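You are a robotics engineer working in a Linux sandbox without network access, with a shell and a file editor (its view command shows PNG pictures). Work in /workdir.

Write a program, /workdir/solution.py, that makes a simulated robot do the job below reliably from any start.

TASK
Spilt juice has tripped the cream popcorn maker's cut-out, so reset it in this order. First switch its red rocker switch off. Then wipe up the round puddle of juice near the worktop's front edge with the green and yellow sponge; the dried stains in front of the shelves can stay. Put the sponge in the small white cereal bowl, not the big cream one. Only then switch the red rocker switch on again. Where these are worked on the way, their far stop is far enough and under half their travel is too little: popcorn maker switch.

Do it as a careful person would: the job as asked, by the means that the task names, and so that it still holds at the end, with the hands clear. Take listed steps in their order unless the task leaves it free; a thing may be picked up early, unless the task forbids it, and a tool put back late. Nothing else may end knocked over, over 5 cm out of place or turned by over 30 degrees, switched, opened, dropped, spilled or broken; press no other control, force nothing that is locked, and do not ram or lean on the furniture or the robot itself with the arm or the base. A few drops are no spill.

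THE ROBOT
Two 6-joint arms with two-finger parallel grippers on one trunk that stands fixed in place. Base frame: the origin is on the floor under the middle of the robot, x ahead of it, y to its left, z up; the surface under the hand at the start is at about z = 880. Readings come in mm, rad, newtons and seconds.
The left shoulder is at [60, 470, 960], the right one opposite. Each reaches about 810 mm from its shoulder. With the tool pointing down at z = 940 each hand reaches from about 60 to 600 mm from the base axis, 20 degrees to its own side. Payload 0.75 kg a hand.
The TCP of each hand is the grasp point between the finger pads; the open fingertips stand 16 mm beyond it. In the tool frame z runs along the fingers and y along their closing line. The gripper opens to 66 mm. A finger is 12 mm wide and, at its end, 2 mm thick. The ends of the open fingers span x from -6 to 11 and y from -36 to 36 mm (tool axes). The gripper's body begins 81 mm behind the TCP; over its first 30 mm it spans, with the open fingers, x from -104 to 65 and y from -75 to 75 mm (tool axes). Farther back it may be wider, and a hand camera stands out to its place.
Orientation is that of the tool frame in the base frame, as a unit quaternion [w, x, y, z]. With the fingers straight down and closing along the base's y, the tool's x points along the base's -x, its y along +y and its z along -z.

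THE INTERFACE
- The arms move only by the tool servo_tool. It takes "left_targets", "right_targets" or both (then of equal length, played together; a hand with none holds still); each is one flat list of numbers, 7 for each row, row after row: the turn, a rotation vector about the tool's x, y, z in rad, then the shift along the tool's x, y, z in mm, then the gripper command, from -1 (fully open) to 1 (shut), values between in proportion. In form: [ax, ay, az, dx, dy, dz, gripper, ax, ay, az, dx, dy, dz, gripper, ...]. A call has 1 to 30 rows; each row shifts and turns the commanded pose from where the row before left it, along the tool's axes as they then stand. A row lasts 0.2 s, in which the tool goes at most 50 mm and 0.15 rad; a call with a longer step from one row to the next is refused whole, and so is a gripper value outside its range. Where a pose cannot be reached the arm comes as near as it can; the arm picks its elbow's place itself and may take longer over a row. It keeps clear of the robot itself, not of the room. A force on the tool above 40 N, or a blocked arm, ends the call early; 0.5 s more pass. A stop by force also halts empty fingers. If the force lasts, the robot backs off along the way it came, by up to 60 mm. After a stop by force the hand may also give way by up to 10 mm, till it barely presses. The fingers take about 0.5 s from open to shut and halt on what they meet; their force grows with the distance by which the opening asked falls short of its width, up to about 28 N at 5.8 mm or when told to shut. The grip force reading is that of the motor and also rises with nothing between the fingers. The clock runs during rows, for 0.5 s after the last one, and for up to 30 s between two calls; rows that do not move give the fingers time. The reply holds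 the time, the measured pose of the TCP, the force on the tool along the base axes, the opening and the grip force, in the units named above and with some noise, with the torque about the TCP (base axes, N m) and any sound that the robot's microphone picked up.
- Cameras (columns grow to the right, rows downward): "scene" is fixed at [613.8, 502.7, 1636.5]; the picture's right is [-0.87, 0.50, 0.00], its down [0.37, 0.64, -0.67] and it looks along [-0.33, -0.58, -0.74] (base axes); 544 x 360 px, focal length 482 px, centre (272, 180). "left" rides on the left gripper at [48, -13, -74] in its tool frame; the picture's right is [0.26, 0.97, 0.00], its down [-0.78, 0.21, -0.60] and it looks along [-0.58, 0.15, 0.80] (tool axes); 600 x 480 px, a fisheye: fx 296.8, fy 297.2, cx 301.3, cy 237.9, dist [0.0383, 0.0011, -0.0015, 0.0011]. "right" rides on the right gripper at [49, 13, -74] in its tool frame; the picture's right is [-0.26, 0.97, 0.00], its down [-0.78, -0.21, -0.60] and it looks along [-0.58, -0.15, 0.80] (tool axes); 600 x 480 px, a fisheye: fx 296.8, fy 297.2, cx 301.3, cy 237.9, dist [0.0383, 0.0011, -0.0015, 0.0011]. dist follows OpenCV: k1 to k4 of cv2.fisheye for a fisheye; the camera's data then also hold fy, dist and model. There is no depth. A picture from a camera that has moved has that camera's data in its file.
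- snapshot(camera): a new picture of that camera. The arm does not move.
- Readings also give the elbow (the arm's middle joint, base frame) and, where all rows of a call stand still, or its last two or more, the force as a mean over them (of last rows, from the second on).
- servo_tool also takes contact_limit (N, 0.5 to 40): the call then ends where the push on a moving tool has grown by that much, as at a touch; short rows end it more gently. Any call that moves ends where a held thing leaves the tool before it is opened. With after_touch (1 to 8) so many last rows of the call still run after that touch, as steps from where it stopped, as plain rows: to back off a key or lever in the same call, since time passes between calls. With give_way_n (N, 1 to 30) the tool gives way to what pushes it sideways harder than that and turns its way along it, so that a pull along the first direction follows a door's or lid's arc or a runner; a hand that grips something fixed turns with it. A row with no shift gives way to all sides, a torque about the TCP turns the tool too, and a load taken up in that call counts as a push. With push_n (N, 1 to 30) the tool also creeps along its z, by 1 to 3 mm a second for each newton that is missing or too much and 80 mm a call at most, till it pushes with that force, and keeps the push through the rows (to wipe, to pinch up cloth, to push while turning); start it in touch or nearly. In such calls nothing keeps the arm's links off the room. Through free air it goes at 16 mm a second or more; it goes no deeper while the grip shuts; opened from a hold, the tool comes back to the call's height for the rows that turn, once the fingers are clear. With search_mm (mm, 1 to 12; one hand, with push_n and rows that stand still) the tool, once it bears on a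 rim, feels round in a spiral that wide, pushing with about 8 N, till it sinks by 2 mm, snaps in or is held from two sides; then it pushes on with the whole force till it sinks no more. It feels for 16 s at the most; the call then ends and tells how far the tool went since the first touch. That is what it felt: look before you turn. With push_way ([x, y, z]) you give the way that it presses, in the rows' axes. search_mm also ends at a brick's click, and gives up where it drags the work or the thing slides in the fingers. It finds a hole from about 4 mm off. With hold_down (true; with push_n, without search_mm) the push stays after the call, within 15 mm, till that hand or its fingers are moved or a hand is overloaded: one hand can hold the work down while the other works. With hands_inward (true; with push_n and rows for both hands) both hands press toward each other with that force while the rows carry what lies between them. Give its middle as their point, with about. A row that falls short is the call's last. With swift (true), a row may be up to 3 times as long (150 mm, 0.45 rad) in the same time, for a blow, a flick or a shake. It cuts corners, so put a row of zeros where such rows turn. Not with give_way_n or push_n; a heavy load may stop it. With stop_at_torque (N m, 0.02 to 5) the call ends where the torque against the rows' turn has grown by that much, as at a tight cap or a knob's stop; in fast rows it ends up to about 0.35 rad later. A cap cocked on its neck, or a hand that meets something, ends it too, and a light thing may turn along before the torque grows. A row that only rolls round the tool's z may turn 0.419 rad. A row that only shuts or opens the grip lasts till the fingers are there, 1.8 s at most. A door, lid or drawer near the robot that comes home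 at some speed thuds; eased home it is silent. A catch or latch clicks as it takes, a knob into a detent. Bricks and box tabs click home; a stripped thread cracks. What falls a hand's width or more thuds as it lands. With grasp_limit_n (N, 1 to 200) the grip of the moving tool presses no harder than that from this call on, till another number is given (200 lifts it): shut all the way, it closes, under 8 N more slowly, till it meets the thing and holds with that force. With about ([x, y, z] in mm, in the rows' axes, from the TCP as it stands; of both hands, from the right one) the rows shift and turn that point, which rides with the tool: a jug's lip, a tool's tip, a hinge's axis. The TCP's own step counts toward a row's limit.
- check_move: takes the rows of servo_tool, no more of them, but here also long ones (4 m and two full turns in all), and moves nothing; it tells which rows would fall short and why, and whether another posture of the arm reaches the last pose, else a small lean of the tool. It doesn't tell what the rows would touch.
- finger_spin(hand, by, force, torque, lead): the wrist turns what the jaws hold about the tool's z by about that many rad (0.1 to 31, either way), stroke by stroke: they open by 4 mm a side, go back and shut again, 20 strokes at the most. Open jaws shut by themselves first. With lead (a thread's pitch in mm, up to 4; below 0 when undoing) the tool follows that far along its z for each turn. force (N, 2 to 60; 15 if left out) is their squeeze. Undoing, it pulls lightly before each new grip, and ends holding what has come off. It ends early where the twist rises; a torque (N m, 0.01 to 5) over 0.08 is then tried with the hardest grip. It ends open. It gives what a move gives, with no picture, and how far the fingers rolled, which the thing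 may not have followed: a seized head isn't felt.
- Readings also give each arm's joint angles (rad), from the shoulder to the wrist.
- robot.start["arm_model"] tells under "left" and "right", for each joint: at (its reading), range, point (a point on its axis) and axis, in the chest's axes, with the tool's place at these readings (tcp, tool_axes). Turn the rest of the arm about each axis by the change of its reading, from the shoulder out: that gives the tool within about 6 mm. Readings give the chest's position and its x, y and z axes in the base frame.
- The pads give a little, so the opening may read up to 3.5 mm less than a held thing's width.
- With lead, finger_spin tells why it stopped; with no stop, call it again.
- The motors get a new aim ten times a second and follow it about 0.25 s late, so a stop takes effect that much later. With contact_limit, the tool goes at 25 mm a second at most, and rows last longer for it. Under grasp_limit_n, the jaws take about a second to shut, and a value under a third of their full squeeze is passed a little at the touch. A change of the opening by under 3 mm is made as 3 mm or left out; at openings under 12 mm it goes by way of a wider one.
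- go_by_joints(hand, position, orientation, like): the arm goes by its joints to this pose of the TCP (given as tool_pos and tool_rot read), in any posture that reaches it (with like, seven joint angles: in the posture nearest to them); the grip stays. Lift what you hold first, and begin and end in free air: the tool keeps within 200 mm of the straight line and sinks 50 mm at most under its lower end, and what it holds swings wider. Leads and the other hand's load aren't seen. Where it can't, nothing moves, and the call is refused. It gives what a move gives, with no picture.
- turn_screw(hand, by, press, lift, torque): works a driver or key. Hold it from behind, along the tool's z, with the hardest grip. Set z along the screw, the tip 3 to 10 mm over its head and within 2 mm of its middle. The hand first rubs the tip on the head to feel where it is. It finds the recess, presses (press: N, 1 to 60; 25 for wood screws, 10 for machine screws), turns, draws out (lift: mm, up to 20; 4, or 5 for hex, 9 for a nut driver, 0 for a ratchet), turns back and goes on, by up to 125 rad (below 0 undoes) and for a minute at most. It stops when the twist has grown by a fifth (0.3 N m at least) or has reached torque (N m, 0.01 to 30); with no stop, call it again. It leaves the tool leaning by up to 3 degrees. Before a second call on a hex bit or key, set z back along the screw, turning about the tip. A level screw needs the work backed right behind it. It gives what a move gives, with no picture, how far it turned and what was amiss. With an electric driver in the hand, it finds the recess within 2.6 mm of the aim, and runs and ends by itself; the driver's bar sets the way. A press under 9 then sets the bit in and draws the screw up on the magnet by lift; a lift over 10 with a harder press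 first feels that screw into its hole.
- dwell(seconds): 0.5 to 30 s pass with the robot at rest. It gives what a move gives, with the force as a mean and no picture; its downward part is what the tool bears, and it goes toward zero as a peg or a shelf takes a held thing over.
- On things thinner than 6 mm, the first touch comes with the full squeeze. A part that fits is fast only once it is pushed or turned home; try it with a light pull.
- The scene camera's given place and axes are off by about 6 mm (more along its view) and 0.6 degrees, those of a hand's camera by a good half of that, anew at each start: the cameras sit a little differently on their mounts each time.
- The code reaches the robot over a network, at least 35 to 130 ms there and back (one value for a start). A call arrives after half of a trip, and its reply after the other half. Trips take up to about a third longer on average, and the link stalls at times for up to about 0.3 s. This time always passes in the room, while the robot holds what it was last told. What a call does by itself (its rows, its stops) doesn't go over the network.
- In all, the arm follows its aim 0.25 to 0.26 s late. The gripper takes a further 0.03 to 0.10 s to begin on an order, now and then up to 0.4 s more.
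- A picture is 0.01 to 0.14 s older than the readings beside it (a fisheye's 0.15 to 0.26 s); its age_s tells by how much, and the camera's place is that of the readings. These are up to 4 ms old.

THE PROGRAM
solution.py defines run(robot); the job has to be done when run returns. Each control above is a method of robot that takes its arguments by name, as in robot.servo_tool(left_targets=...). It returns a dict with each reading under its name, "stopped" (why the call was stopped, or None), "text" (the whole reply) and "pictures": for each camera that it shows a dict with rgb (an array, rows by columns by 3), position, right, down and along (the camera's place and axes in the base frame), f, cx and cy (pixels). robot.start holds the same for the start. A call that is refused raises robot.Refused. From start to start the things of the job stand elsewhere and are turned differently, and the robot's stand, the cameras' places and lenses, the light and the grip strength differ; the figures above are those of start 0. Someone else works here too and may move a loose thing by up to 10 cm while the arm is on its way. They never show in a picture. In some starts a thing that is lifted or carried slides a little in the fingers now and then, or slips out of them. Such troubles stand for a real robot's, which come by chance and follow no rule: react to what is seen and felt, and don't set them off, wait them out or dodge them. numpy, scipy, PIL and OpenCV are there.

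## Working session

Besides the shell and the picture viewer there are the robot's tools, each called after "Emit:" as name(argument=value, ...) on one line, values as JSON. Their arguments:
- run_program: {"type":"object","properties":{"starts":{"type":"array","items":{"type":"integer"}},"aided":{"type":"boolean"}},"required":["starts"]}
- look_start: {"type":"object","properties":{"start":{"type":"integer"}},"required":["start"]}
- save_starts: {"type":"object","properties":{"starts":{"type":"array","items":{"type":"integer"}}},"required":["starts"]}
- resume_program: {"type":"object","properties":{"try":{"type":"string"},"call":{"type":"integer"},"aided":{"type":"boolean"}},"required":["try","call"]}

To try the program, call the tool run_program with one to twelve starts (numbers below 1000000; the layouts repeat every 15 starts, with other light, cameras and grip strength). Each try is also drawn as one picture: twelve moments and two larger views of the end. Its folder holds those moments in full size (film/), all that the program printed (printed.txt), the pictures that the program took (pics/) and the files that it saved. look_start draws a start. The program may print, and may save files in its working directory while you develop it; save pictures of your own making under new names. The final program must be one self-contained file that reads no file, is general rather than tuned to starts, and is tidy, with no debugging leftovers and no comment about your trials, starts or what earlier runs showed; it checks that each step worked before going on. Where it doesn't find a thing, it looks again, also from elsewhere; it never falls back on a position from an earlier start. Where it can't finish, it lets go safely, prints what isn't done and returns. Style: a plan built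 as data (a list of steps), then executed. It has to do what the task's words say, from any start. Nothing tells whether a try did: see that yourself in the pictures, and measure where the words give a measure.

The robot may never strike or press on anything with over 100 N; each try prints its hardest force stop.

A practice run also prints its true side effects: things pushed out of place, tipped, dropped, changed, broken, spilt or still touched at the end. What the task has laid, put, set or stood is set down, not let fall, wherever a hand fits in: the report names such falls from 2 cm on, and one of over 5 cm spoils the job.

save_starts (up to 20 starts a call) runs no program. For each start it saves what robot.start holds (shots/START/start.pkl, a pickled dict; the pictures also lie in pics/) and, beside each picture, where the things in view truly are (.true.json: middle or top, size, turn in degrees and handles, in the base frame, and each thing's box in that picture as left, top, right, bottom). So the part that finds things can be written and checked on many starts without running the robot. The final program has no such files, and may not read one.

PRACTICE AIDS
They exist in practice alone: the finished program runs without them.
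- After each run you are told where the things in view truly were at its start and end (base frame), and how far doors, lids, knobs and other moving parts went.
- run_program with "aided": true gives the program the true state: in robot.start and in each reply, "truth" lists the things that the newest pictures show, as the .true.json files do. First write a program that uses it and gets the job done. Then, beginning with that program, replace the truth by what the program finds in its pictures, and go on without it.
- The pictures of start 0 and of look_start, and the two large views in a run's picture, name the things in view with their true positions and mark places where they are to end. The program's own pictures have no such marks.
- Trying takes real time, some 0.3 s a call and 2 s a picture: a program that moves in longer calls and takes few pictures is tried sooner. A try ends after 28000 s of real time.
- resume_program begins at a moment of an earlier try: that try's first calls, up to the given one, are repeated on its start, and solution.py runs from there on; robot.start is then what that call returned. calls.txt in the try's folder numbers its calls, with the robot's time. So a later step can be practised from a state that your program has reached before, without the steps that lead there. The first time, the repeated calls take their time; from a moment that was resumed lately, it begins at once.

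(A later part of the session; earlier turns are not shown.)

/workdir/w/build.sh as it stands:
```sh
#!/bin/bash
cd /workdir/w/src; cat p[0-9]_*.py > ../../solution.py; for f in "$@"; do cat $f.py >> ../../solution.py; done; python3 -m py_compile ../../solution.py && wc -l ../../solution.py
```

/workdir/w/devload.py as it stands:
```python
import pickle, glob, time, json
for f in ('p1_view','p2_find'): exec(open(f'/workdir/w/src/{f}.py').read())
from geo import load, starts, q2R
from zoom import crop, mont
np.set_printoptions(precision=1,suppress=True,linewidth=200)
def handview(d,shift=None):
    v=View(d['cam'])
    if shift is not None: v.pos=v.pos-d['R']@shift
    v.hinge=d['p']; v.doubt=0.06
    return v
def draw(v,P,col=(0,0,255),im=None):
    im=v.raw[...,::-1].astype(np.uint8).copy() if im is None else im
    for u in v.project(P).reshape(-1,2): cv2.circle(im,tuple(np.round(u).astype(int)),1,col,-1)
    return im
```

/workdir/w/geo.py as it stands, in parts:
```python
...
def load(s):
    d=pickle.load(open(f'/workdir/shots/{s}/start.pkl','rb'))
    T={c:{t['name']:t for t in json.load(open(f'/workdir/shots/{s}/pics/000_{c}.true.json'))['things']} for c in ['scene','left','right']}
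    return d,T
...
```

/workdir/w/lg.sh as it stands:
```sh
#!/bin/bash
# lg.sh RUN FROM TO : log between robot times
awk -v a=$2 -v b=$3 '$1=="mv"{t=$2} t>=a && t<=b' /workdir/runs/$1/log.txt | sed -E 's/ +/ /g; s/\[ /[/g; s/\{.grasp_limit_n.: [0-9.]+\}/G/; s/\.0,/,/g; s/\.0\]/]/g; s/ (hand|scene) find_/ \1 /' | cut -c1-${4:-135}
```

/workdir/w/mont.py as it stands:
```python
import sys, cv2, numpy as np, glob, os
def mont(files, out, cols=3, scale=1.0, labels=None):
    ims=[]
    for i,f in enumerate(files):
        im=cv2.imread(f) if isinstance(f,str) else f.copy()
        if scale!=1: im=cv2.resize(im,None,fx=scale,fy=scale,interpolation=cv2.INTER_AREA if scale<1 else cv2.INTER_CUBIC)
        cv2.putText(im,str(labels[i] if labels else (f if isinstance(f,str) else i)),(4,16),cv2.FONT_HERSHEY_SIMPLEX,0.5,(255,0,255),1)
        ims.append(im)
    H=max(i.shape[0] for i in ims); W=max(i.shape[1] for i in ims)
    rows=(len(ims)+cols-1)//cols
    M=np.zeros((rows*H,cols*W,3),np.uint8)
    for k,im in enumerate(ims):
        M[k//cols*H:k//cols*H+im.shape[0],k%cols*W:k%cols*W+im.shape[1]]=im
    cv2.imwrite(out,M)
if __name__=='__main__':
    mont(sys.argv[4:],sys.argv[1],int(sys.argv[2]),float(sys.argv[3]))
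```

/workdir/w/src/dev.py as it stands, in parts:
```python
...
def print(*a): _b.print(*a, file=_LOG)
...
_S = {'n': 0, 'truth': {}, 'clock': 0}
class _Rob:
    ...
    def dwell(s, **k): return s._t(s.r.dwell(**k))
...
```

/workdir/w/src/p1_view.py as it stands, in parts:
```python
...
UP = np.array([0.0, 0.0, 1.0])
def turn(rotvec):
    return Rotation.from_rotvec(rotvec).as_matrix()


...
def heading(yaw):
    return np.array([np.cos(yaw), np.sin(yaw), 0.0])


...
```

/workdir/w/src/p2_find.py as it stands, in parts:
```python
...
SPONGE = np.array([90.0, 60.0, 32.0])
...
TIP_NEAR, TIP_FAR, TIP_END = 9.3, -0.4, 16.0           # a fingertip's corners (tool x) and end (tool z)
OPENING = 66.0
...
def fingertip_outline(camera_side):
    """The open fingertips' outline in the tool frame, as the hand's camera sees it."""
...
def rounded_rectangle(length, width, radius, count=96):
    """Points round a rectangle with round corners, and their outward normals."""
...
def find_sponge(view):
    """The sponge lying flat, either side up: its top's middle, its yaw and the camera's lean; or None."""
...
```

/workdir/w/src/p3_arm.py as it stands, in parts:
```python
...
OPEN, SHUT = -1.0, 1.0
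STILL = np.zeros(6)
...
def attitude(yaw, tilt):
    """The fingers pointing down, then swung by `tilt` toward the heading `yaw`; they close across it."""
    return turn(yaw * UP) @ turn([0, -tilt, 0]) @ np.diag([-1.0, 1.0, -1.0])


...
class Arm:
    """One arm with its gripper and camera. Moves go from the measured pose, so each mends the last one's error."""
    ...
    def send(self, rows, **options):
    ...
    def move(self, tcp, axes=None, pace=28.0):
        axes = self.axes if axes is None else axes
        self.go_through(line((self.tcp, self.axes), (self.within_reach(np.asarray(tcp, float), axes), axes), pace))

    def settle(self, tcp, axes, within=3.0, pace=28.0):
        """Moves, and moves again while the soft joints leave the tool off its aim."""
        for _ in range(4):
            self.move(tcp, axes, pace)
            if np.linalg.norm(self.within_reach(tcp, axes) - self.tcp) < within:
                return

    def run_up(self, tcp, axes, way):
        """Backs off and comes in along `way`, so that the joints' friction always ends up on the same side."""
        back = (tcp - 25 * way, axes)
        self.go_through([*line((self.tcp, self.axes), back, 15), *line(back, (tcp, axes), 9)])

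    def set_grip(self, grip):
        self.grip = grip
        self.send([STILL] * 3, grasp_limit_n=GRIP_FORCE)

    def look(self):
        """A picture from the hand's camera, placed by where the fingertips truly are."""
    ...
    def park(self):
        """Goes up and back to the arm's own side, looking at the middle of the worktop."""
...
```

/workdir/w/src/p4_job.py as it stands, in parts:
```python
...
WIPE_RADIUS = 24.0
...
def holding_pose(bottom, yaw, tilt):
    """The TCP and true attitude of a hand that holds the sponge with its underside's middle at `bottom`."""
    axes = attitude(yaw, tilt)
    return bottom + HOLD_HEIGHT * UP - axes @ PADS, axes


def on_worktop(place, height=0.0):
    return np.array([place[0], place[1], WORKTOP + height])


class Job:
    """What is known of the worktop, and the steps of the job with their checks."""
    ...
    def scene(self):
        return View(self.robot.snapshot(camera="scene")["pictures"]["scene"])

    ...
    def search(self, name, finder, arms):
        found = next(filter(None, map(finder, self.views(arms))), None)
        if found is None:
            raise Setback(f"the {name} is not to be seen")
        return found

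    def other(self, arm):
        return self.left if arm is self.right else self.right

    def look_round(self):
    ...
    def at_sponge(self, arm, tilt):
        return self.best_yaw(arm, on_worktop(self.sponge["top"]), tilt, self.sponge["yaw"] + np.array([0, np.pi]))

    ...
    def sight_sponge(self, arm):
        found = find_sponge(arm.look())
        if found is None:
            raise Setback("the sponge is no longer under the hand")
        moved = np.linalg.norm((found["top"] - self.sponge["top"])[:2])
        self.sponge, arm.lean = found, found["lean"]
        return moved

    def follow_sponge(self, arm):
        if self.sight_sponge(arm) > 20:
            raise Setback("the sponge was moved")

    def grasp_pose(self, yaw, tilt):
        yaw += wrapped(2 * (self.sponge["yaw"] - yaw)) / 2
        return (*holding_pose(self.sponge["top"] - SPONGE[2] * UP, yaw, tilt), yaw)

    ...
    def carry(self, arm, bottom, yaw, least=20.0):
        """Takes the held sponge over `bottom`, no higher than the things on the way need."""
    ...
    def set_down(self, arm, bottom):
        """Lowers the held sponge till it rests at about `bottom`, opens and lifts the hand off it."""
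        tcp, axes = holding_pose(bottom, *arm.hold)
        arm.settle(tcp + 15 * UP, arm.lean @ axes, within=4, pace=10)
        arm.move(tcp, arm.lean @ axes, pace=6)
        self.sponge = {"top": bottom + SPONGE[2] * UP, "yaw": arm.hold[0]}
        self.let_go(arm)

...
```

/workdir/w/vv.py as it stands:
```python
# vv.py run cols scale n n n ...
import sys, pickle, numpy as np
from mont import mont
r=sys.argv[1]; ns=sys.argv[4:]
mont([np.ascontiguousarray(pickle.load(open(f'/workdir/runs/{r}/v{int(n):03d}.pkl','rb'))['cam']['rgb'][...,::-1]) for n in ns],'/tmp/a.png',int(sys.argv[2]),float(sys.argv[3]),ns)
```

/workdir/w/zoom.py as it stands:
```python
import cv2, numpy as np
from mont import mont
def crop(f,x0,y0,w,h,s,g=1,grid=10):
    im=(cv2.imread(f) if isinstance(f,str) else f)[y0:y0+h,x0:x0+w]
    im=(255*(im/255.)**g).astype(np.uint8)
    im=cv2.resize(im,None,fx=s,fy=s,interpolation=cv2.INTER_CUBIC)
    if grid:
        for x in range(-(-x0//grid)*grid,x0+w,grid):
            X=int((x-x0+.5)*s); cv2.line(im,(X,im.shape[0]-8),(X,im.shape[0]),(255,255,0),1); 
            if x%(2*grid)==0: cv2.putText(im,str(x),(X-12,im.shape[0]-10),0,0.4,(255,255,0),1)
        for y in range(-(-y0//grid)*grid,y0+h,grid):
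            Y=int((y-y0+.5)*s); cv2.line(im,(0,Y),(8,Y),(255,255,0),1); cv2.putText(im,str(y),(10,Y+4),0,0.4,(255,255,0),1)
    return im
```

View /tmp/a.png

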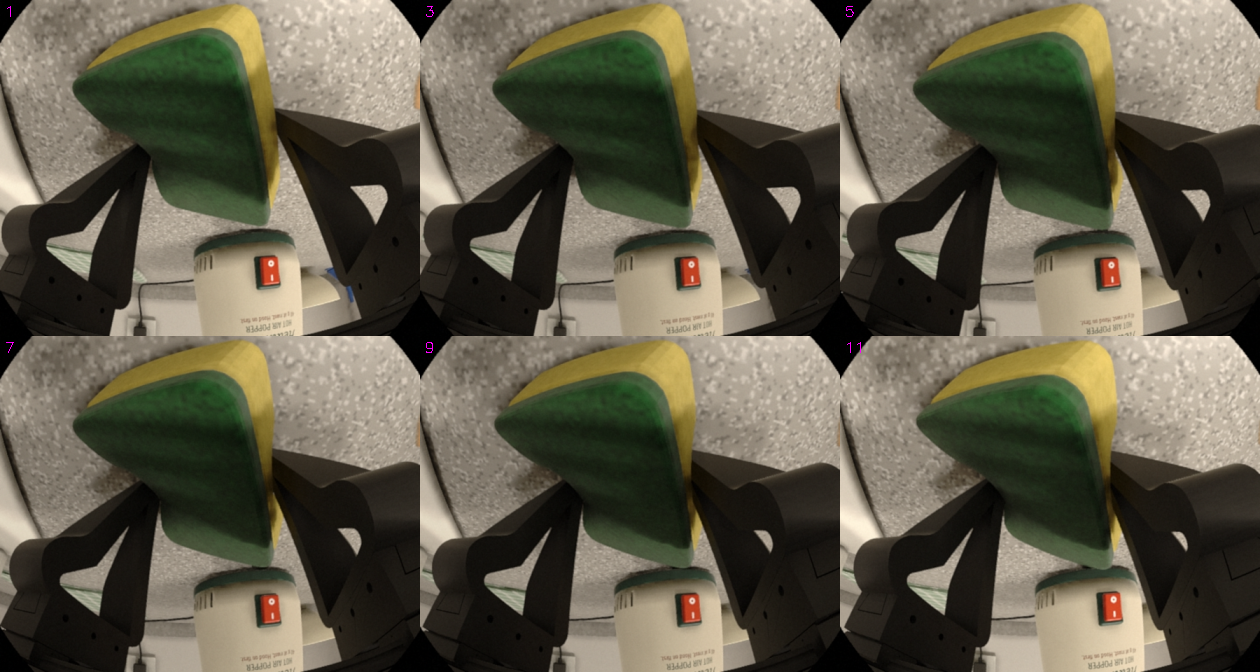

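```bash
cd /workdir/w; cat > t1.py <<'EOF'
from devload import *
import sys
d=pickle.load(open(f'/workdir/runs/{sys.argv[1]}/v{int(sys.argv[2]):03d}.pkl','rb'))
v=handview(d,d['mount']); s=find_sponge(v); print(s, d['mount'], d['p'])
L=s['lean']; H=d['p']
def rd(P): return H+(P-H)@L.T
rim,n=rounded_rectangle(90,60,6)
im=draw(v,rd(s['top']+rim@turn(s['yaw']*UP).T))
pts,_=fingertip_outline(np.sign((v.pos-H)@d['R'][:,1]))
im=draw(v,H+pts@d['R'].T,(255,255,0),im)
Rt=L.T@d['R']
for sd in(-1,1):
  for x in (TIP_NEAR,TIP_FAR):
    tip=H+Rt@[x,sd*33,16]
    loc=(tip-s['top'])@turn(s['yaw']*UP); print(sd,x,loc)
    im=draw(v,rd(np.array([tip-UP*t for t in np.linspace(0,loc[2],12)])),(255,0,255),im)
cv2.imwrite('/tmp/a.png',cv2.resize(im,None,fx=1.8,fy=1.8,interpolation=cv2.INTER_CUBIC)[:700])
EOF
python3 t1.py 013_start0 11
```

```text
{'top': array([ 430.4, -190. ,  914.8]), 'yaw': np.float64(0.49215380940531184), 'lean': array([[ 1. , -0. ,  0. ],
       [-0. ,  1. ,  0.1],
       [-0. , -0.1,  1. ]]), 'share': 1.0} [-0.2 -1.1  2.2] [ 435.4 -187.2  946.3]
-1 9.3 [  0.7 -32.9  13.6]
-1 -0.4 [ 10.  -33.   16.1]
1 9.3 [ 1.3 33.1 13.6]
1 -0.4 [10.7 33.  16.1]
```

View /tmp/a.png

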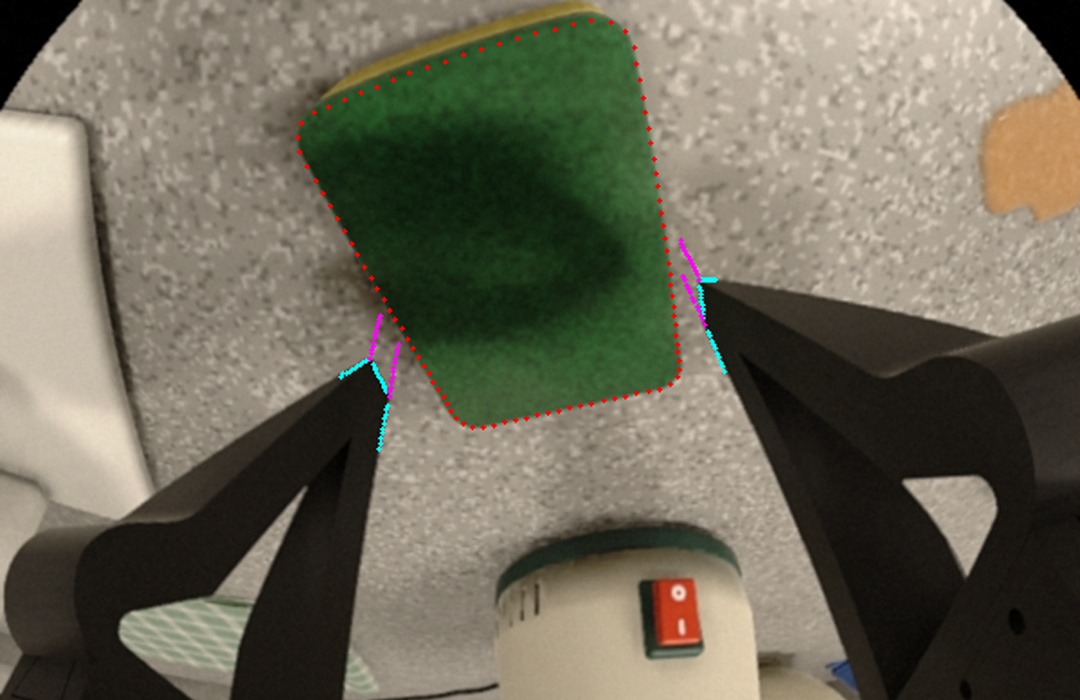

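```bash
cd /workdir/w; cat > src/x_look.py <<'EOF'

# EXPERIMENT stepwise descent
def _run(robot):
    job = Job(robot); arm = job.right
    arm.mount_error = np.array([-0.2, -1.1, 2.2])
    def rep(w):
        v = arm.look(); n = _S['n']; s = find_sponge(v); t = _S['truth']['sponge']
        out = ''
        if s:
            Rt = s['lean'].T @ arm.axes
            out = [(arm.tcp + Rt @ [4.5, sd * 33, 16] - s['top']) @ turn(s['yaw'] * UP) for sd in (-1, 1)]
        print('REP', w, 'v%03d' % n, 'tcp', arm.tcp, np.degrees(Rotation.from_matrix(arm.axes @ a0.T).as_rotvec()), *out, s and s['share'], 'c', t['centre'], t['top_z'])
    a0 = arm.axes
    rep('start')
    for k in range(10):
        arm.send([np.r_[0, 0, 0, -2 * UP @ a0]] * 2)
        rep(k)
EOF
./build.sh dev x_look
```

```text
1060 ../../solution.py
```

Emit:
resume_program(try="013_start0", call=24, aided=true)

```text
start 0: the program ran to its end; ended at 59 s after 32 calls; force stops 0; side effects: sponge is still touched; sponge was laid on the spill, not wiped over it; picture: runs/015_start0/film.png
truly, at the start (base frame, mm): popcorn maker switch middle [572.0, -110.0, 932.0], turned to 12.0 degrees (shut -12.0, open 12.0); sponge middle [431.0, -191.0, 896.0]; cereal bowl middle [465.0, 167.0, 914.0], turned -119.0 degrees; dispenser knob middle [418.0, -406.0, 1031.0], turned to -0.0 degrees (shut 0.0, open 360.0); dispenser lid middle [470.0, -420.0, 1259.0], turned -105.0 degrees; cereal dispenser middle [480.0, -423.0, 1060.0], turned -105.0 degrees; popcorn maker hood middle [650.0, -69.0, 1117.0], turned 180.0 degrees; jar lid middle [550.0, 320.0, 972.0], turned -80.0 degrees; popcorn maker middle [648.0, -110.0, 971.0], turned 180.0 degrees; popping corn jar middle [550.0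, 320.0, 927.0], turned -80.0 degrees
truly, at the end (base frame, mm): popcorn maker switch middle [572.0, -110.0, 932.0], turned to 12.0 degrees (shut -12.0, open 12.0); sponge middle [432.0, -194.0, 900.0]; cereal bowl middle [465.0, 167.0, 914.0], turned -119.0 degrees; popcorn maker middle [648.0, -110.0, 971.0], turned 180.0 degrees; dispenser knob middle [418.0, -406.0, 1031.0], turned to -0.0 degrees (shut 0.0, open 360.0); cereal dispenser middle [480.0, -423.0, 1060.0], turned -105.0 degrees; jar lid middle [550.0, 320.0, 972.0], turned -80.0 degrees; popcorn maker hood middle [650.0, -69.0, 1117.0], turned 180.0 degrees; popping corn jar middle [550.0, 320.0, 927.0], turned -80.0 degrees
truly, parts that move: popcorn maker switch turns from -12 (shut) to 12 (open) degrees: 12 at the start, 12 to 12 on the way, 12 at the end; dispenser knob turns from 0 (shut) to 360 (open) degrees: -0 at the start, -0 to -0 on the way, -0 at the end
```

```bash
cd /workdir/w; grep -E "REP|stopped" $(ls -d ../runs/* | tail -1)/log.txt | sed -E 's/ +/ /g'| cut -c1-220
```

```text
REP start v001 tcp [ 435.5 -187. 946.1] [-0. 0. 0.1] [ 5.4 -32.7 14.6] [ 5.9 33.3 14.4] 1.0 c [431.0, -191.0, 896.0] 912.0
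REP 0 v002 tcp [ 435. -187.1 942.5] [-0.2 0.1 0.1] [ 5.1 -32.6 11.2] [ 5.6 33.4 11. ] 1.0 c [431.0, -191.0, 896.0] 912.0
REP 1 v003 tcp [ 435.5 -186.4 939.3] [-0. 0. 0.1] [ 5.9 -32.3 8. ] [ 6.5 33.7 7.8] 1.0 c [431.0, -191.0, 896.0] 912.0
REP 2 v004 tcp [ 435.2 -186.7 934.5] [-0.2 0.1 0.1] [ 5.7 -32.3 3.7] [ 6.2 33.7 3.4] 1.0 c [431.0, -191.0, 896.0] 912.0
REP 3 v005 tcp [ 435.3 -186.3 931.4] [-0.2 0.1 0.2] [ 5.9 -32. 1. ] [ 6.5 34. 0.6] 0.9791666666666666 c [431.0, -191.0, 896.0] 912.0
REP 4 v006 tcp [ 435.3 -186. 927.8] [-0. 0. 0.2] [ 6.2 -31.5 -2.3] [ 6.7 34.5 -2.6] 0.8645833333333334 c [431.0, -191.0, 896.0] 912.0
REP 5 v007 tcp [ 435.5 -186.7 924.3] [-0.1 -0.1 0.3] [ 6.1 -32.3 -5.1] [ 6.6 33.7 -7.2] 0.8333333333333334 c [431.0, -191.0, 896.0] 913.0
REP 6 v008 tcp [ 435.9 -186.6 920.3] [-0.1 -0.3 0.2] [ 6.1 -31.8 -8.2] [ 6.9 34.1 -12.4] 0.8645833333333334 c [431.0, -192.0, 897.0] 914.0
REP 7 v009 tcp [ 436.5 -186.9 917. ] [-0.1 -0.3 0.3] [ 6.3 -31.8 -10.9] [ 7.4 33.8 -18.1] 0.84375 c [432.0, -192.0, 898.0] 917.0
REP 8 v010 tcp [ 436.5 -187.6 914.5] [-0.1 -0.4 0.3] [ 6.3 -32. -13. ] [ 7.4 33.3 -22.8] 0.84375 c [432.0, -193.0, 899.0] 919.0
REP 9 v011 tcp [ 437. -187.3 910.9] [-0.1 -0.4 0.3] [ 6.2 -32.3 -15.6] [ 8. 32.3 -29.4] 0.7291666666666666 c [432.0, -194.0, 900.0] 923.0
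```

```bash
cd /workdir/w; cat > t2.py <<'EOF'
from devload import *
import sys
ims=[]
for n in sys.argv[2:]:
    d=pickle.load(open(f'/workdir/runs/{sys.argv[1]}/v{int(n):03d}.pkl','rb'))
    im=np.ascontiguousarray(d['cam']['rgb'][...,::-1])
    im=np.clip(255*(im/255.)**0.7,0,255).astype(np.uint8)
    ims.append(cv2.resize(im[110:260,160:440],None,fx=2.3,fy=2.3,interpolation=cv2.INTER_CUBIC))
mont(ims,'/tmp/a.png',2,1.0,sys.argv[2:])
EOF
python3 t2.py 015_start0 4 5 6 7 8 9
```

```text
(no output)
```

View /tmp/a.png

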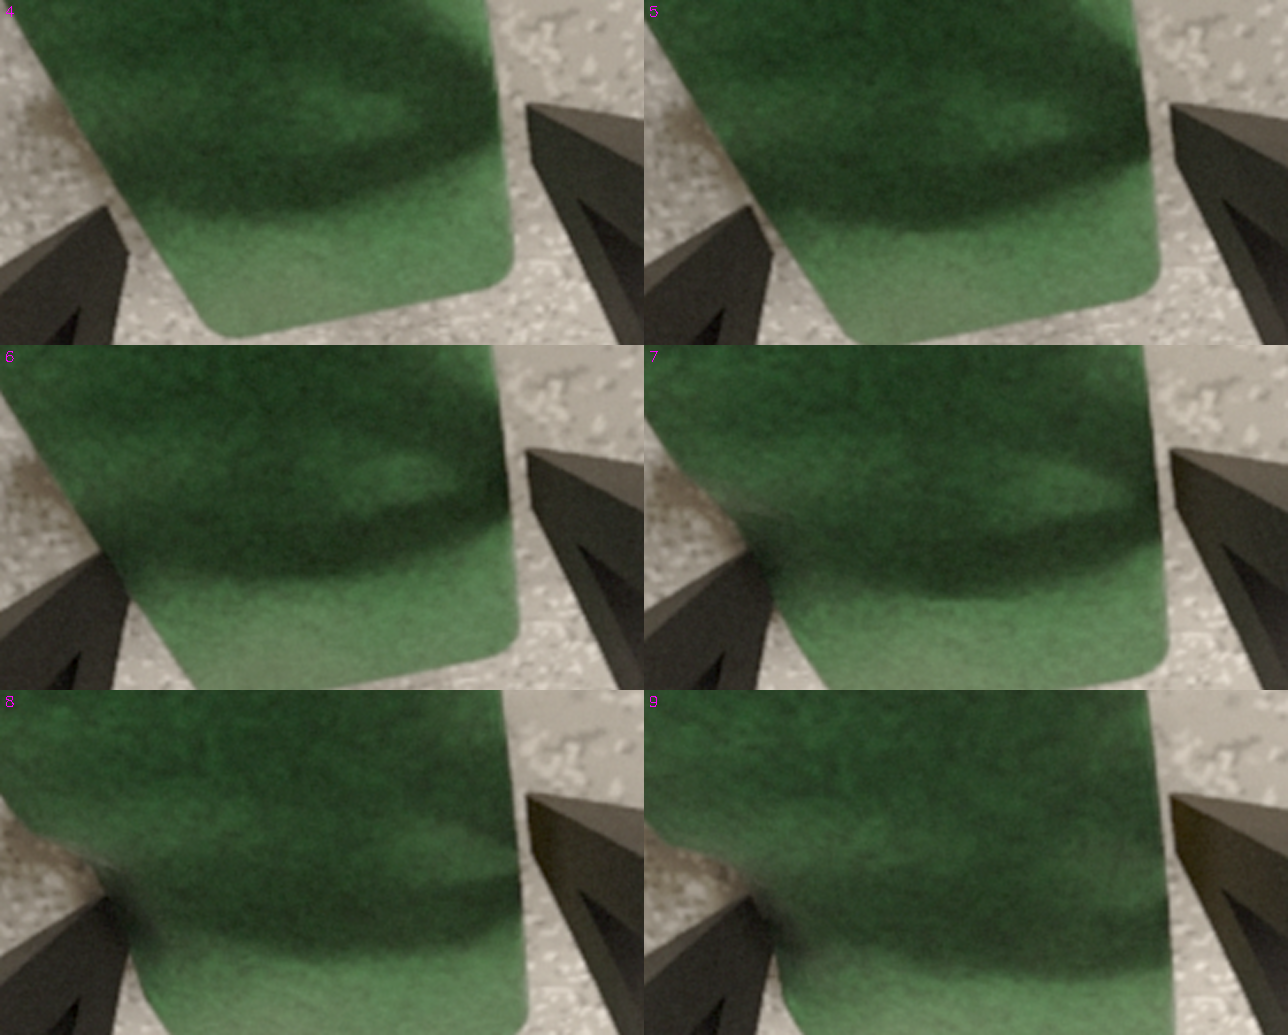

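```bash
cd /workdir/w; cat > src/x_look.py <<'EOF'

# EXPERIMENT tolerance window
def _run(robot):
    job = Job(robot); arm = job.right
    arm.mount_error = np.array([-0.2, -1.1, 2.2])
    st = {}
    def rep(w):
        v = arm.look(); n = _S['n']; s = find_sponge(v); t = _S['truth']['sponge']
        out = [np.full(3, np.nan)] * 2
        if s:
            Rt = s['lean'].T @ arm.axes
            ax = turn(s['yaw'] * UP)
            out = [(arm.tcp + Rt @ [4.5, sd * 33, 16] - s['top']) @ ax for sd in (-1, 1)]
        print('REP %s v%03d y %.1f z %.1f %.1f sh %.2f' % (w, n, (out[0][1] + out[1][1]) / 2, out[0][2], out[1][2], s['share'] if s else 0), 'read %.1f' % ((arm.tcp - p0) @ a0[:, 1]), 'c', t['centre'], t['top_z'])
        return s, (out[0] + out[1]) / 2
    a0 = arm.axes; p0 = arm.tcp
    def step(d, n=2): arm.send([np.r_[0, 0, 0, d @ arm.axes / n]] * n)
    for want in (-3, -2, -1, 0, 1, 2, 3):
        s, o = rep('--- %d' % want)
        for k in range(2):
            y = heading(s['yaw'] + np.pi / 2)
            arm.run_up(arm.tcp + (want - o[1]) * y + (1 - o[2]) * UP, a0, -UP)
            s, o = rep('top')
            if abs(o[1] - want) < 0.5: break
        step(-(o[2] + 5) * UP); s2, o = rep('in5')
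        if abs(want) >= 2:
            for d in (4, -8, 4):
                step(d * y); rep('wig')
        step(-9 * UP, 3); rep('in14')
        step(-9 * UP, 3); rep('in23')
        arm.move(arm.tcp + 35 * UP, a0, pace=8)
EOF
./build.sh dev x_look
```

```text
1074 ../../solution.py
```

Emit:
resume_program(try="013_start0", call=24, aided=true)

```text
start 0: the program ran to its end; ended at 224 s after 162 calls; force stops 0; side effects: sponge was laid on the spill, not wiped over it; picture: runs/016_start0/film.png
truly, at the start (base frame, mm): popcorn maker switch middle [572.0, -110.0, 932.0], turned to 12.0 degrees (shut -12.0, open 12.0); sponge middle [431.0, -191.0, 896.0]; cereal bowl middle [465.0, 167.0, 914.0], turned -119.0 degrees; dispenser knob middle [418.0, -406.0, 1031.0], turned to -0.0 degrees (shut 0.0, open 360.0); dispenser lid middle [470.0, -420.0, 1259.0], turned -105.0 degrees; cereal dispenser middle [480.0, -423.0, 1060.0], turned -105.0 degrees; popcorn maker hood middle [650.0, -69.0, 1117.0], turned 180.0 degrees; jar lid middle [550.0, 320.0, 972.0], turned -80.0 degrees; popcorn maker middle [648.0, -110.0, 971.0], turned 180.0 degrees; popping corn jar middle [550.0, 320.0, 927.0], turned -80.0 degrees
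truly, at the end (base frame, mm): popcorn maker switch middle [572.0, -110.0, 932.0], turned to 12.0 degrees (shut -12.0, open 12.0); sponge middle [428.0, -188.0, 896.0]; cereal bowl middle [465.0, 167.0, 914.0], turned -119.0 degrees; popcorn maker middle [648.0, -110.0, 971.0], turned 180.0 degrees; dispenser knob middle [418.0, -406.0, 1031.0], turned to -0.0 degrees (shut 0.0, open 360.0); cereal dispenser middle [480.0, -423.0, 1060.0], turned -105.0 degrees; popcorn maker hood middle [650.0, -69.0, 1117.0], turned 180.0 degrees; jar lid middle [550.0, 320.0, 972.0], turned -80.0 degrees; popping corn jar middle [550.0, 320.0, 927.0], turned -80.0 degrees
truly, parts that move: popcorn maker switch turns from -12 (shut) to 12 (open) degrees: 12 at the start, 12 to 12 on the way, 12 at the end; dispenser knob turns from 0 (shut) to 360 (open) degrees: -0 at the start, -0 to -0 on the way, -0 at the end
```

```bash
cd /workdir/w; grep -E "REP|stopped" $(ls -d ../runs/* | tail -1)/log.txt | sed -E 's/ +/ /g; s/\.0,/,/g; s/\.0\]/]/g; s/^REP //'| cut -c1-120
```

```text
--- -3 v001 y 0.2 z 14.5 14.1 sh 1.00 read -0.0 c [431, -191, 896] 912.0
top v002 y -1.1 z 0.3 0.2 sh 0.98 read -0.6 c [431, -191, 896] 912.0
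top v003 y -2.7 z 3.1 2.8 sh 0.95 read -2.3 c [431, -191, 896] 912.0
in5 v004 y -2.5 z -3.2 -3.4 sh 0.92 read -1.7 c [431, -191, 896] 912.0
wig v005 y -1.8 z -8.3 -4.7 sh 0.89 read 0.6 c [430, -190, 897] 915.0
wig v006 y -3.4 z -5.7 -6.2 sh 0.84 read -4.7 c [432, -193, 896] 912.0
wig v007 y -3.2 z -7.1 -6.7 sh 0.84 read -3.8 c [432, -193, 896] 912.0
in14 v008 y -2.5 z -14.9 -10.3 sh 0.82 read -1.9 c [431, -192, 897] 916.0
in23 v009 y -1.6 z -21.3 -22.1 sh 0.50 read -0.4 c [431, -190, 900] 924.0
--- -2 v010 y -2.4 z 9.2 8.6 sh 1.00 read -4.6 c [431, -193, 896] 912.0
top v011 y -0.4 z 3.9 3.9 sh 1.00 read -2.3 c [431, -193, 896] 912.0
top v012 y -2.8 z 0.7 0.5 sh 0.94 read -4.5 c [431, -193, 896] 912.0
in5 v013 y -2.4 z -2.7 -2.9 sh 0.93 read -4.1 c [431, -193, 896] 912.0
wig v014 y -1.9 z -9.0 -3.8 sh 0.89 read -1.1 c [431, -192, 898] 916.0
wig v015 y -3.5 z -5.3 -5.7 sh 0.90 read -6.5 c [432, -195, 896] 912.0
wig v016 y -2.8 z -6.1 -5.3 sh 0.86 read -5.1 c [432, -194, 896] 913.0
in14 v017 y -2.2 z -15.2 -9.4 sh 0.81 read -3.0 c [431, -193, 898] 917.0
in23 v018 y -0.3 z -21.2 -19.2 sh 0.53 read -1.5 c [431, -192, 900] 923.0
--- -1 v019 y -2.9 z 8.9 8.1 sh 0.96 read -5.3 c [431, -195, 896] 912.0
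top v020 y -0.2 z 4.8 5.1 sh 0.98 read -1.9 c [431, -195, 896] 912.0
top v021 y -0.8 z 0.5 0.7 sh 0.98 read -2.5 c [431, -195, 896] 912.0
in5 v022 y -1.0 z -2.9 -2.9 sh 0.90 read -2.5 c [431, -195, 896] 912.0
in14 v023 y -0.9 z -12.1 -12.2 sh 0.86 read -1.7 c [431, -195, 896] 912.0
in23 v024 y -0.8 z -21.8 -22.2 sh 0.82 read -1.1 c [431, -195, 896] 912.0
--- 0 v025 y 0.7 z -3.1 6.4 sh 0.94 read -4.8 c [434, -199, 905] 929.0
top v026 y 1.6 z -0.5 5.5 sh 0.79 read -4.8 c [435, -198, 906] 931.0
top v027 y 0.4 z -4.2 5.6 sh 0.95 read -5.3 c [434, -199, 903] 925.0
in5 v028 y 0.2 z -4.6 3.8 sh 0.95 read -4.8 c [434, -198, 901] 922.0
in14 v029 y 0.1 z -4.4 -3.4 sh 0.88 read -4.2 c [432, -197, 897] 913.0
in23 v030 y -0.3 z -12.8 -13.2 sh 0.84 read -3.5 c [431, -196, 896] 912.0
--- 1 v031 y -9.8 z 16.5 16.0 sh 0.85 read -7.2 c [429, -188, 896] 912.0
top v032 y -1.1 z 5.2 5.0 sh 1.00 read 3.2 c [429, -188, 896] 912.0
top v033 y 1.3 z 1.7 1.7 sh 0.99 read 5.7 c [429, -188, 896] 912.0
in5 v034 y 1.4 z -3.6 -4.2 sh 0.89 read 6.2 c [429, -188, 896] 912.0
in14 v035 y 1.4 z -9.4 -13.2 sh 0.85 read 6.2 c [429, -189, 897] 914.0
in23 v036 y 1.0 z -15.7 -26.1 sh 0.76 read 6.4 c [430, -190, 899] 920.0
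--- 2 v037 y 1.2 z 8.8 9.1 sh 1.00 read 5.4 c [428, -188, 896] 912.0
top v038 y 0.8 z 2.9 2.8 sh 1.00 read 5.5 c [428, -188, 896] 912.0
top v039 y 3.3 z 1.9 2.0 sh 0.95 read 7.7 c [428, -188, 896] 912.0
in5 v040 y 3.0 z -3.2 -3.7 sh 0.91 read 8.2 c [428, -188, 896] 912.0
wig v041 y 4.3 z -3.9 -4.2 sh 0.89 read 11.4 c [427, -187, 896] 912.0
wig v042 y 2.3 z -4.3 -14.1 sh 0.91 read 5.5 c [428, -189, 900] 920.0
wig v043 y 2.4 z -5.0 -12.2 sh 0.89 read 6.7 c [428, -189, 899] 917.0
in14 v044 y 2.4 z -8.4 -15.3 sh 0.86 read 8.0 c [428, -188, 898] 917.0
in23 v045 y 2.1 z -12.6 -25.7 sh 0.70 read 7.7 c [429, -190, 900] 924.0
--- 3 v046 y 1.8 z 10.2 10.2 sh 1.00 read 6.9 c [428, -187, 896] 912.0
top v047 y 2.3 z 4.0 3.9 sh 1.00 read 8.0 c [428, -187, 896] 912.0
top v048 y 4.4 z 0.2 0.2 sh 0.93 read 10.5 c [428, -187, 896] 912.0
in5 v049 y 4.7 z -2.8 -3.3 sh 0.91 read 10.7 c [428, -187, 896] 912.0
wig v050 y 5.2 z -4.2 -4.4 sh 0.89 read 12.0 c [427, -187, 896] 912.0
wig v051 y 3.8 z -4.9 -13.5 sh 0.88 read 7.2 c [428, -189, 899] 919.0
wig v052 y 3.9 z -5.8 -12.5 sh 0.88 read 8.3 c [428, -189, 898] 917.0
in14 v053 y 3.8 z -8.4 -14.9 sh 0.85 read 9.0 c [428, -188, 898] 916.0
in23 v054 y 3.4 z -14.9 -26.1 sh 0.80 read 9.4 c [429, -189, 899] 921.0
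```

```bash
cd /workdir/w; cat > src/x_look.py <<'EOF'

# EXPERIMENT top pinch
def _run(robot):
    job = Job(robot); arm = job.right
    arm.mount_error = np.array([-0.2, -1.1, 2.2])
    a0 = arm.axes
    def rep(w):
        r = robot.dwell(seconds=0.5)
        v = arm.look(); n = _S['n']; t = _S['truth']['sponge']
        print('REP %s v%03d' % (w, n), 'tcp', arm.tcp, 'gap', r['right_finger_gap'], 'ff', r['right_finger_force'], 'c', t['centre'], t['top_z'])
        return v
    def send(rows, **k):
        try: arm.send(rows, **k)
        except Setback as e: print('REP', e)
    def step(d, n=2): send([np.r_[0, 0, 0, d @ arm.axes / n]] * n)
    def gap(g):
        arm.grip = 1 - 2 * g / OPENING; send([STILL] * 4, grasp_limit_n=200)
    for g0, depth, g1 in ((50, 14, 20), (44, 20, 12), (54, 20, 25), (50, 22, 0)):
        gap(66)
        s = find_sponge(rep('---%d %d %d' % (g0, depth, g1)))
        if not s: break
        axes = attitude(s['yaw'], np.radians(15))
        tcp = s['top'] - axes @ [4.5, 0, 16]
        arm.run_up(tcp + 8 * UP, s['lean'] @ axes, -UP)
        gap(g0)
        step((tcp[2] - depth - arm.tcp[2]) * UP, 5); rep('pressed')
        gap(g1); rep('pinched')
        arm.move(arm.tcp + 40 * UP, pace=8); rep('lifted')
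        job.scene()
        arm.move(arm.tcp - 30 * UP, pace=8)
        gap(g0)
        arm.move(arm.tcp + 50 * UP, pace=8)
EOF
./build.sh dev x_look
```

```text
1075 ../../solution.py
```

Emit:
resume_program(try="013_start0", call=24, aided=true)

```text
start 0: the program crashed; ended at 140 s after 81 calls; force stops 0; side effects: sponge was laid on the spill, not wiped over it; picture: runs/017_start0/film.png
truly, at the start (base frame, mm): popcorn maker switch middle [572.0, -110.0, 932.0], turned to 12.0 degrees (shut -12.0, open 12.0); sponge middle [431.0, -191.0, 896.0]; cereal bowl middle [465.0, 167.0, 914.0], turned -119.0 degrees; dispenser knob middle [418.0, -406.0, 1031.0], turned to -0.0 degrees (shut 0.0, open 360.0); dispenser lid middle [470.0, -420.0, 1259.0], turned -105.0 degrees; cereal dispenser middle [480.0, -423.0, 1060.0], turned -105.0 degrees; popcorn maker hood middle [650.0, -69.0, 1117.0], turned 180.0 degrees; jar lid middle [550.0, 320.0, 972.0], turned -80.0 degrees; popcorn maker middle [648.0, -110.0, 971.0], turned 180.0 degrees; popping corn jar middle [550.0, 320.0, 927.0], turned -80.0 degrees
truly, at the end (base frame, mm): popcorn maker switch middle [572.0, -110.0, 932.0], turned to 12.0 degrees (shut -12.0, open 12.0); sponge middle [434.0, -197.0, 896.0]; cereal bowl middle [465.0, 167.0, 914.0], turned -119.0 degrees; popcorn maker middle [648.0, -110.0, 971.0], turned 180.0 degrees; dispenser knob middle [418.0, -406.0, 1031.0], turned to -0.0 degrees (shut 0.0, open 360.0); cereal dispenser middle [480.0, -423.0, 1060.0], turned -105.0 degrees; popcorn maker hood middle [650.0, -69.0, 1117.0], turned 180.0 degrees; jar lid middle [550.0, 320.0, 972.0], turned -80.0 degrees; popping corn jar middle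 [550.0, 320.0, 927.0], turned -80.0 degrees
truly, parts that move: popcorn maker switch turns from -12 (shut) to 12 (open) degrees: 12 at the start, 12 to 12 on the way, 12 at the end; dispenser knob turns from 0 (shut) to 360 (open) degrees: -0 at the start, -0 to -0 on the way, -0 at the end
Traceback (most recent call last):
  File "solution.py", line 1043, in run
    _run(_Rob(robot))
    ~~~~^^^^^^^^^^^^^
  File "solution.py", line 1071, in _run
    arm.move(arm.tcp + 40 * UP, pace=8); rep('lifted')
    ~~~~~~~~^^^^^^^^^^^^^^^^^^^^^^^^^^^
  File "solution.py", line 530, in move
    self.go_through(line((self.tcp, self.axes), (self.within_reach(np.asarray(tcp, float), axes), axes), pace))
    ~~~~~~~~~~~~~~~^^^^^^^^^^^^^^^^^^^^^^^^^^^^^^^^^^^^^^^^^^^^^^^^^^^^^^^^^^^^^^^^^^^^^^^^^^^^^^^^^^^^^^^^^^^^
  File "solution.py", line 525, in go_through
    self.send([np.r_[Rotation.from_matrix(axes.T @ next_axes).as_rotvec(), (next_tcp - tcp) @ axes]
    ~~~~~~~~~^^^^^^^^^^^^^^^^^^^^^^^^^^^^^^^^^^^^^^^^^^^^^^^^^^^^^^^^^^^^^^^^^^^^^^^^^^^^^^^^^^^^^^
  File "solution.py", line 513, in send
    raise Setback(f"the {self.side} arm {reply['stopped']}")
<run_path>.Setback: the right arm stopped in row 7 (right hand): the held thing left the tool; the commanded pose is now the measured one
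```

```bash
cd /workdir/w; cat > rep.sh <<'EOF'
#!/bin/bash
grep -hE "^REP" $(ls -d ../runs/${1:-*}* | tail -1)/log.txt | sed -E 's/ +/ /g; s/\.0,/,/g; s/\.0\]/]/g; s/^REP //; s/\[ /[/g'| cut -c1-${2:-130}
EOF
chmod +x rep.sh; ./rep.sh
```

```text
---50 14 20 v001 tcp [435.2 -187. 945.4] gap 66.0 ff 0.0 c [431, -191, 896] 912.0
pressed v002 tcp [431.1 -188.1 923. ] gap 50.2 ff 0.1 c [431, -191, 896] 912.0
pinched v003 tcp [431.1 -188.4 922.2] gap 18.6 ff 3.1 c [431, -191, 896] 913.0
lifted v004 tcp [429.2 -189.7 957.6] gap 21.0 ff 0.0 c [431, -191, 896] 912.0
---44 20 12 v006 tcp [429.2 -189.6 977.5] gap 66.0 ff 0.0 c [431, -191, 896] 912.0
pressed v007 tcp [434.4 -187.2 920.6] gap 44.2 ff 0.1 c [431, -191, 896] 913.0
the right arm stopped in row 2 (right hand): the held thing left the tool; the commanded pose is now the measured one
pinched v008 tcp [435.1 -186.7 921.6] gap 12.0 ff 0.0 c [431, -191, 896] 913.0
lifted v009 tcp [433.8 -187.2 964.7] gap 12.4 ff 0.1 c [432, -190, 896] 912.0
---54 20 25 v011 tcp [435.1 -187.3 984.8] gap 66.0 ff 0.1 c [432, -190, 896] 912.0
pressed v012 tcp [434.1 -185.9 919.6] gap 54.2 ff 0.9 c [433, -190, 896] 912.0
the right arm stopped in row 1 (right hand): the held thing left the tool; the commanded pose is now the measured one
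pinched v013 tcp [435.5 -184.9 920.7] gap 24.1 ff 3.6 c [433, -190, 896] 915.0
lifted v014 tcp [434.9 -185.6 963.5] gap 25.8 ff 0.1 c [434, -190, 896] 912.0
---50 22 0 v016 tcp [434.6 -185.2 983.1] gap 65.8 ff 0.1 c [434, -190, 896] 912.0
pressed v017 tcp [438.2 -186.4 917.9] gap 50.0 ff 0.2 c [434, -190, 895] 913.0
pinched v018 tcp [436.7 -184. 917. ] gap 1.4 ff 1.8 c [434, -192, 896] 914.0
```

```bash
cd /workdir/w; python3 vv.py 017_start0 3 0.65 2 3 12 13 17 18; ./lg.sh 017_start0 30 60 | grep mv | head -14
```

```text
 mv 35 r 11 [430.4 -189. 939.8] F [-7.2 -5.5 0.3] gap 66.0 
 mv 37 r 4 [430.5 -189.2 939.4] F [-0.9 -2.8 3.5] gap 50.0 G 
 mv 38 r 5 [431.3 -188. 923.8] F [0.3 1. 9.6] gap 50.2 
 mv 43 r 4 [431.1 -188.3 922.6] F [-0.7 -0.3 8.3] gap 18.6 G 
 mv 48 r 10 [429.1 -189.9 957.6] F [-7.8 -7.7 -0.9] gap 21.0 
 mv 53 r 9 [430.1 -188.7 928.8] F [-2.2 -1.6 4.2] gap 21.0 
 mv 54 r 4 [429.8 -188.5 928.4] F [-1.4 -1.5 4.3] gap 50.0 G 
 mv 57 r 12 [429. -190.4 978.8] F [-4.4 -3.6 2.1] gap 50.0 
 mv 59 r 4 [429.1 -189.6 977.6] F [-7.5 -4.8 -0.2] gap 66.0 G 
```

View /tmp/a.png

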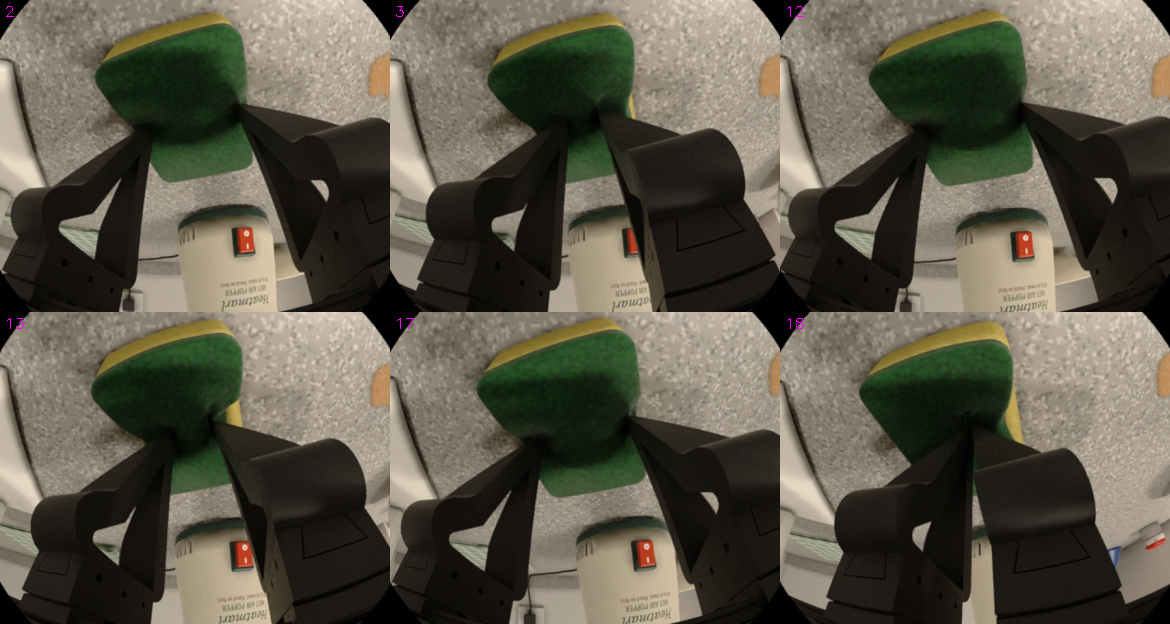

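```bash
cd /workdir/w; cat > src/x_grip.py <<'EOF'

# EXPERIMENT roll-in grasp
ROLL = np.radians(7.5)
HOLD_HEIGHT = 24.0
_G = {'gap': 44}
def _rep(job, arm, what, scene=False):
    r = job.robot.dwell(seconds=0.5); arm.look(); n = _S['n']
    if scene: job.scene()
    t = _S['truth']['sponge']; c = np.array(t['centre'])
    print('REP', what, 'v%03d' % n, 'gap', r[arm.side + '_finger_gap'], 'ff', r[arm.side + '_finger_force'], 'z', round(arm.tcp[2]), 'c-tcp', c - arm.tcp, 'h', 2 * (t['top_z'] - c[2]))
def pick_up(self, arm, tilt):
    self.other(arm).park()
    arm.set_grip(OPEN)
    for _ in range(4):
        yaw = self.at_sponge(arm, tilt)[1]
        tcp, axes, yaw = self.grasp_pose(yaw, tilt)
        arm.settle(tcp + 90 * UP - 25 * heading(yaw), arm.lean @ axes, within=10)
        if self.sight_sponge(arm) < 30:
            break
    low = _G['low']
    corner = np.array([TIP_NEAR, low * OPENING / 2, TIP_END])
    def pose(gap, height):
        tcp, axes, y = self.grasp_pose(yaw, tilt)
        along = (tcp + axes @ corner - self.sponge['top']) @ heading(y)
        axes = turn(-low * ROLL * heading(y)) @ axes
        return self.sponge['top'] + turn(y * UP) @ [along, low * (SPONGE[1] / 2 + gap), height] - axes @ corner, arm.lean @ axes
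    def place():
        y = self.grasp_pose(yaw, tilt)[2]
        o = (arm.tcp + arm.lean.T @ arm.axes @ corner - self.sponge['top']) @ turn(y * UP) * [1, low, 1] - [0, SPONGE[1] / 2, 0]
        t = _S['truth']['sponge']
        print('REP   place', o, 'lean', np.degrees(Rotation.from_matrix(arm.lean).as_rotvec())[:2], 'sh %.2f' % self.sponge['share'], t['centre'], t['top_z'])
        return o
    def nudge(d):
        n = int(np.ceil(np.linalg.norm(d) / 4))
        arm.send([np.r_[0, 0, 0, d @ arm.axes / n]] * n)
        self.follow_sponge(arm)
        return place()
    arm.move(*pose(6, 35), pace=12); self.follow_sponge(arm)
    for attempt in range(6):
        arm.run_up(*pose(6, 6), -UP); self.follow_sponge(arm)
        o = place()
        twist = Rotation.from_matrix(arm.axes.T @ pose(0, 0)[1]).magnitude()
        if 3.5 < o[1] < 10 and o[2] > -4 and np.linalg.norm((pose(6, 6)[0] - arm.tcp)[:2]) < 7 and twist < 0.05: break
    for _ in range(4):
        if o[2] < -2: break
        o = nudge(-(o[2] + 3.5) * UP)
    inward = -low * heading(self.grasp_pose(yaw, tilt)[2] + np.pi / 2)
    for _ in range(4):
        o = nudge((o[1] + 2) * inward)
        if o[1] < 2.2: break
    o = nudge(-(o[2] + 15) * UP)
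    o = nudge(-(o[2] + 25) * UP)
    arm.grip = 1 - 2 * _G['gap'] / OPENING
    try: arm.send([STILL] * 4)
    except Setback as e: print('REP', e)
    arm.hold = (self.grasp_pose(yaw, tilt)[2], tilt)
    _rep(self, arm, 'shut')
    arm.move(arm.tcp + 25 * UP, pace=10)
Job.pick_up = pick_up
def _set_grip(self, grip):
    self.grip = grip
    self.send([STILL] * 3)
Arm.set_grip = _set_grip
def _run(robot):
    job = Job(robot)
    job.look_round()
    arm = job.right
    for gap, tilt, low in ((46, 15, 1), (40, 15, -1), (34, 30, 1), (40, 40, -1)):
        _G.update(gap=gap, low=low)
        print('REP ----', gap, tilt, low)
        try:
            job.sponge = job.search('sponge', find_sponge, [arm])
            job.pick_up(arm, np.radians(tilt))
            _rep(job, arm, 'lifted')
            spot = on_worktop([400, -190]); yaw = np.radians(25)
            job.carry(arm, spot, yaw, least=90)
            _rep(job, arm, 'high', True)
            tcp, axes = holding_pose(spot, *arm.hold)
            arm.settle(tcp + 20 * UP, arm.lean @ axes, within=5)
            arm.move(tcp, arm.lean @ axes, pace=8)
            angles = np.arange(0, 6 * np.pi + 0.01, np.pi / 6)
            radii = WIPE_RADIUS * np.minimum(np.minimum(angles, angles[::-1]) / (np.pi / 2), 1)
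            path = np.array([radius * heading(angle) for radius, angle in zip(radii, angles)])
            rows = [np.r_[0, 0, 0, step @ arm.axes] for step in np.diff(path, axis=0)]
            arm.send([STILL] * 4 + rows, push_n=5, push_way=[float(v) for v in -UP @ arm.axes])
            _rep(job, arm, 'wiped')
            arm.settle(tcp + 60 * UP, arm.lean @ axes, within=8, pace=12)
            _rep(job, arm, 'after', True)
            job.set_down(arm, spot)
            _rep(job, arm, 'down')
        except Setback as e:
            print('REP SETBACK', e)
            arm.hold = None
            arm.set_grip(OPEN)
        arm.park()
EOF
./build.sh dev x_grip
```

```text
1138 ../../solution.py
```

Emit:
run_program(starts=[0], aided=true)

```text
start 0: the program ran to its end; ended at 342 s after 242 calls; force stops 0; side effects: sponge was let fall 3 cm into its place; picture: runs/018_start0/film.png
truly, at the start (base frame, mm): popcorn maker switch middle [572.0, -110.0, 932.0], turned to 12.0 degrees (shut -12.0, open 12.0); sponge middle [431.0, -191.0, 896.0]; cereal bowl middle [465.0, 167.0, 914.0], turned -119.0 degrees; dispenser knob middle [418.0, -406.0, 1031.0], turned to -0.0 degrees (shut 0.0, open 360.0); dispenser lid middle [470.0, -420.0, 1259.0], turned -105.0 degrees; cereal dispenser middle [480.0, -423.0, 1060.0], turned -105.0 degrees; popcorn maker hood middle [650.0, -69.0, 1117.0], turned 180.0 degrees; jar lid middle [550.0, 320.0, 972.0], turned -80.0 degrees; popcorn maker middle [648.0, -110.0, 971.0], turned 180.0 degrees; popping corn jar middle [550.0, 320.0, 927.0], turned -80.0 degrees
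truly, at the end (base frame, mm): popcorn maker switch middle [572.0, -110.0, 932.0], turned to 12.0 degrees (shut -12.0, open 12.0); sponge middle [434.0, -164.0, 896.0]; cereal bowl middle [465.0, 167.0, 914.0], turned -119.0 degrees; dispenser knob middle [418.0, -406.0, 1031.0], turned to -0.0 degrees (shut 0.0, open 360.0); cereal dispenser middle [480.0, -423.0, 1060.0], turned -105.0 degrees; jar lid middle [550.0, 320.0, 972.0], turned -80.0 degrees; popping corn jar middle [550.0, 320.0, 927.0], turned -80.0 degrees; popcorn maker hood middle [650.0, -69.0, 1117.0], turned 180.0 degrees; popcorn maker middle [648.0, -110.0, 971.0], turned 180.0 degrees
truly, parts that move: popcorn maker switch turns from -12 (shut) to 12 (open) degrees: 12 at the start, 12 to 12 on the way, 12 at the end; dispenser knob turns from 0 (shut) to 360 (open) degrees: -0 at the start, -0 to -0 on the way, -0 at the end
```

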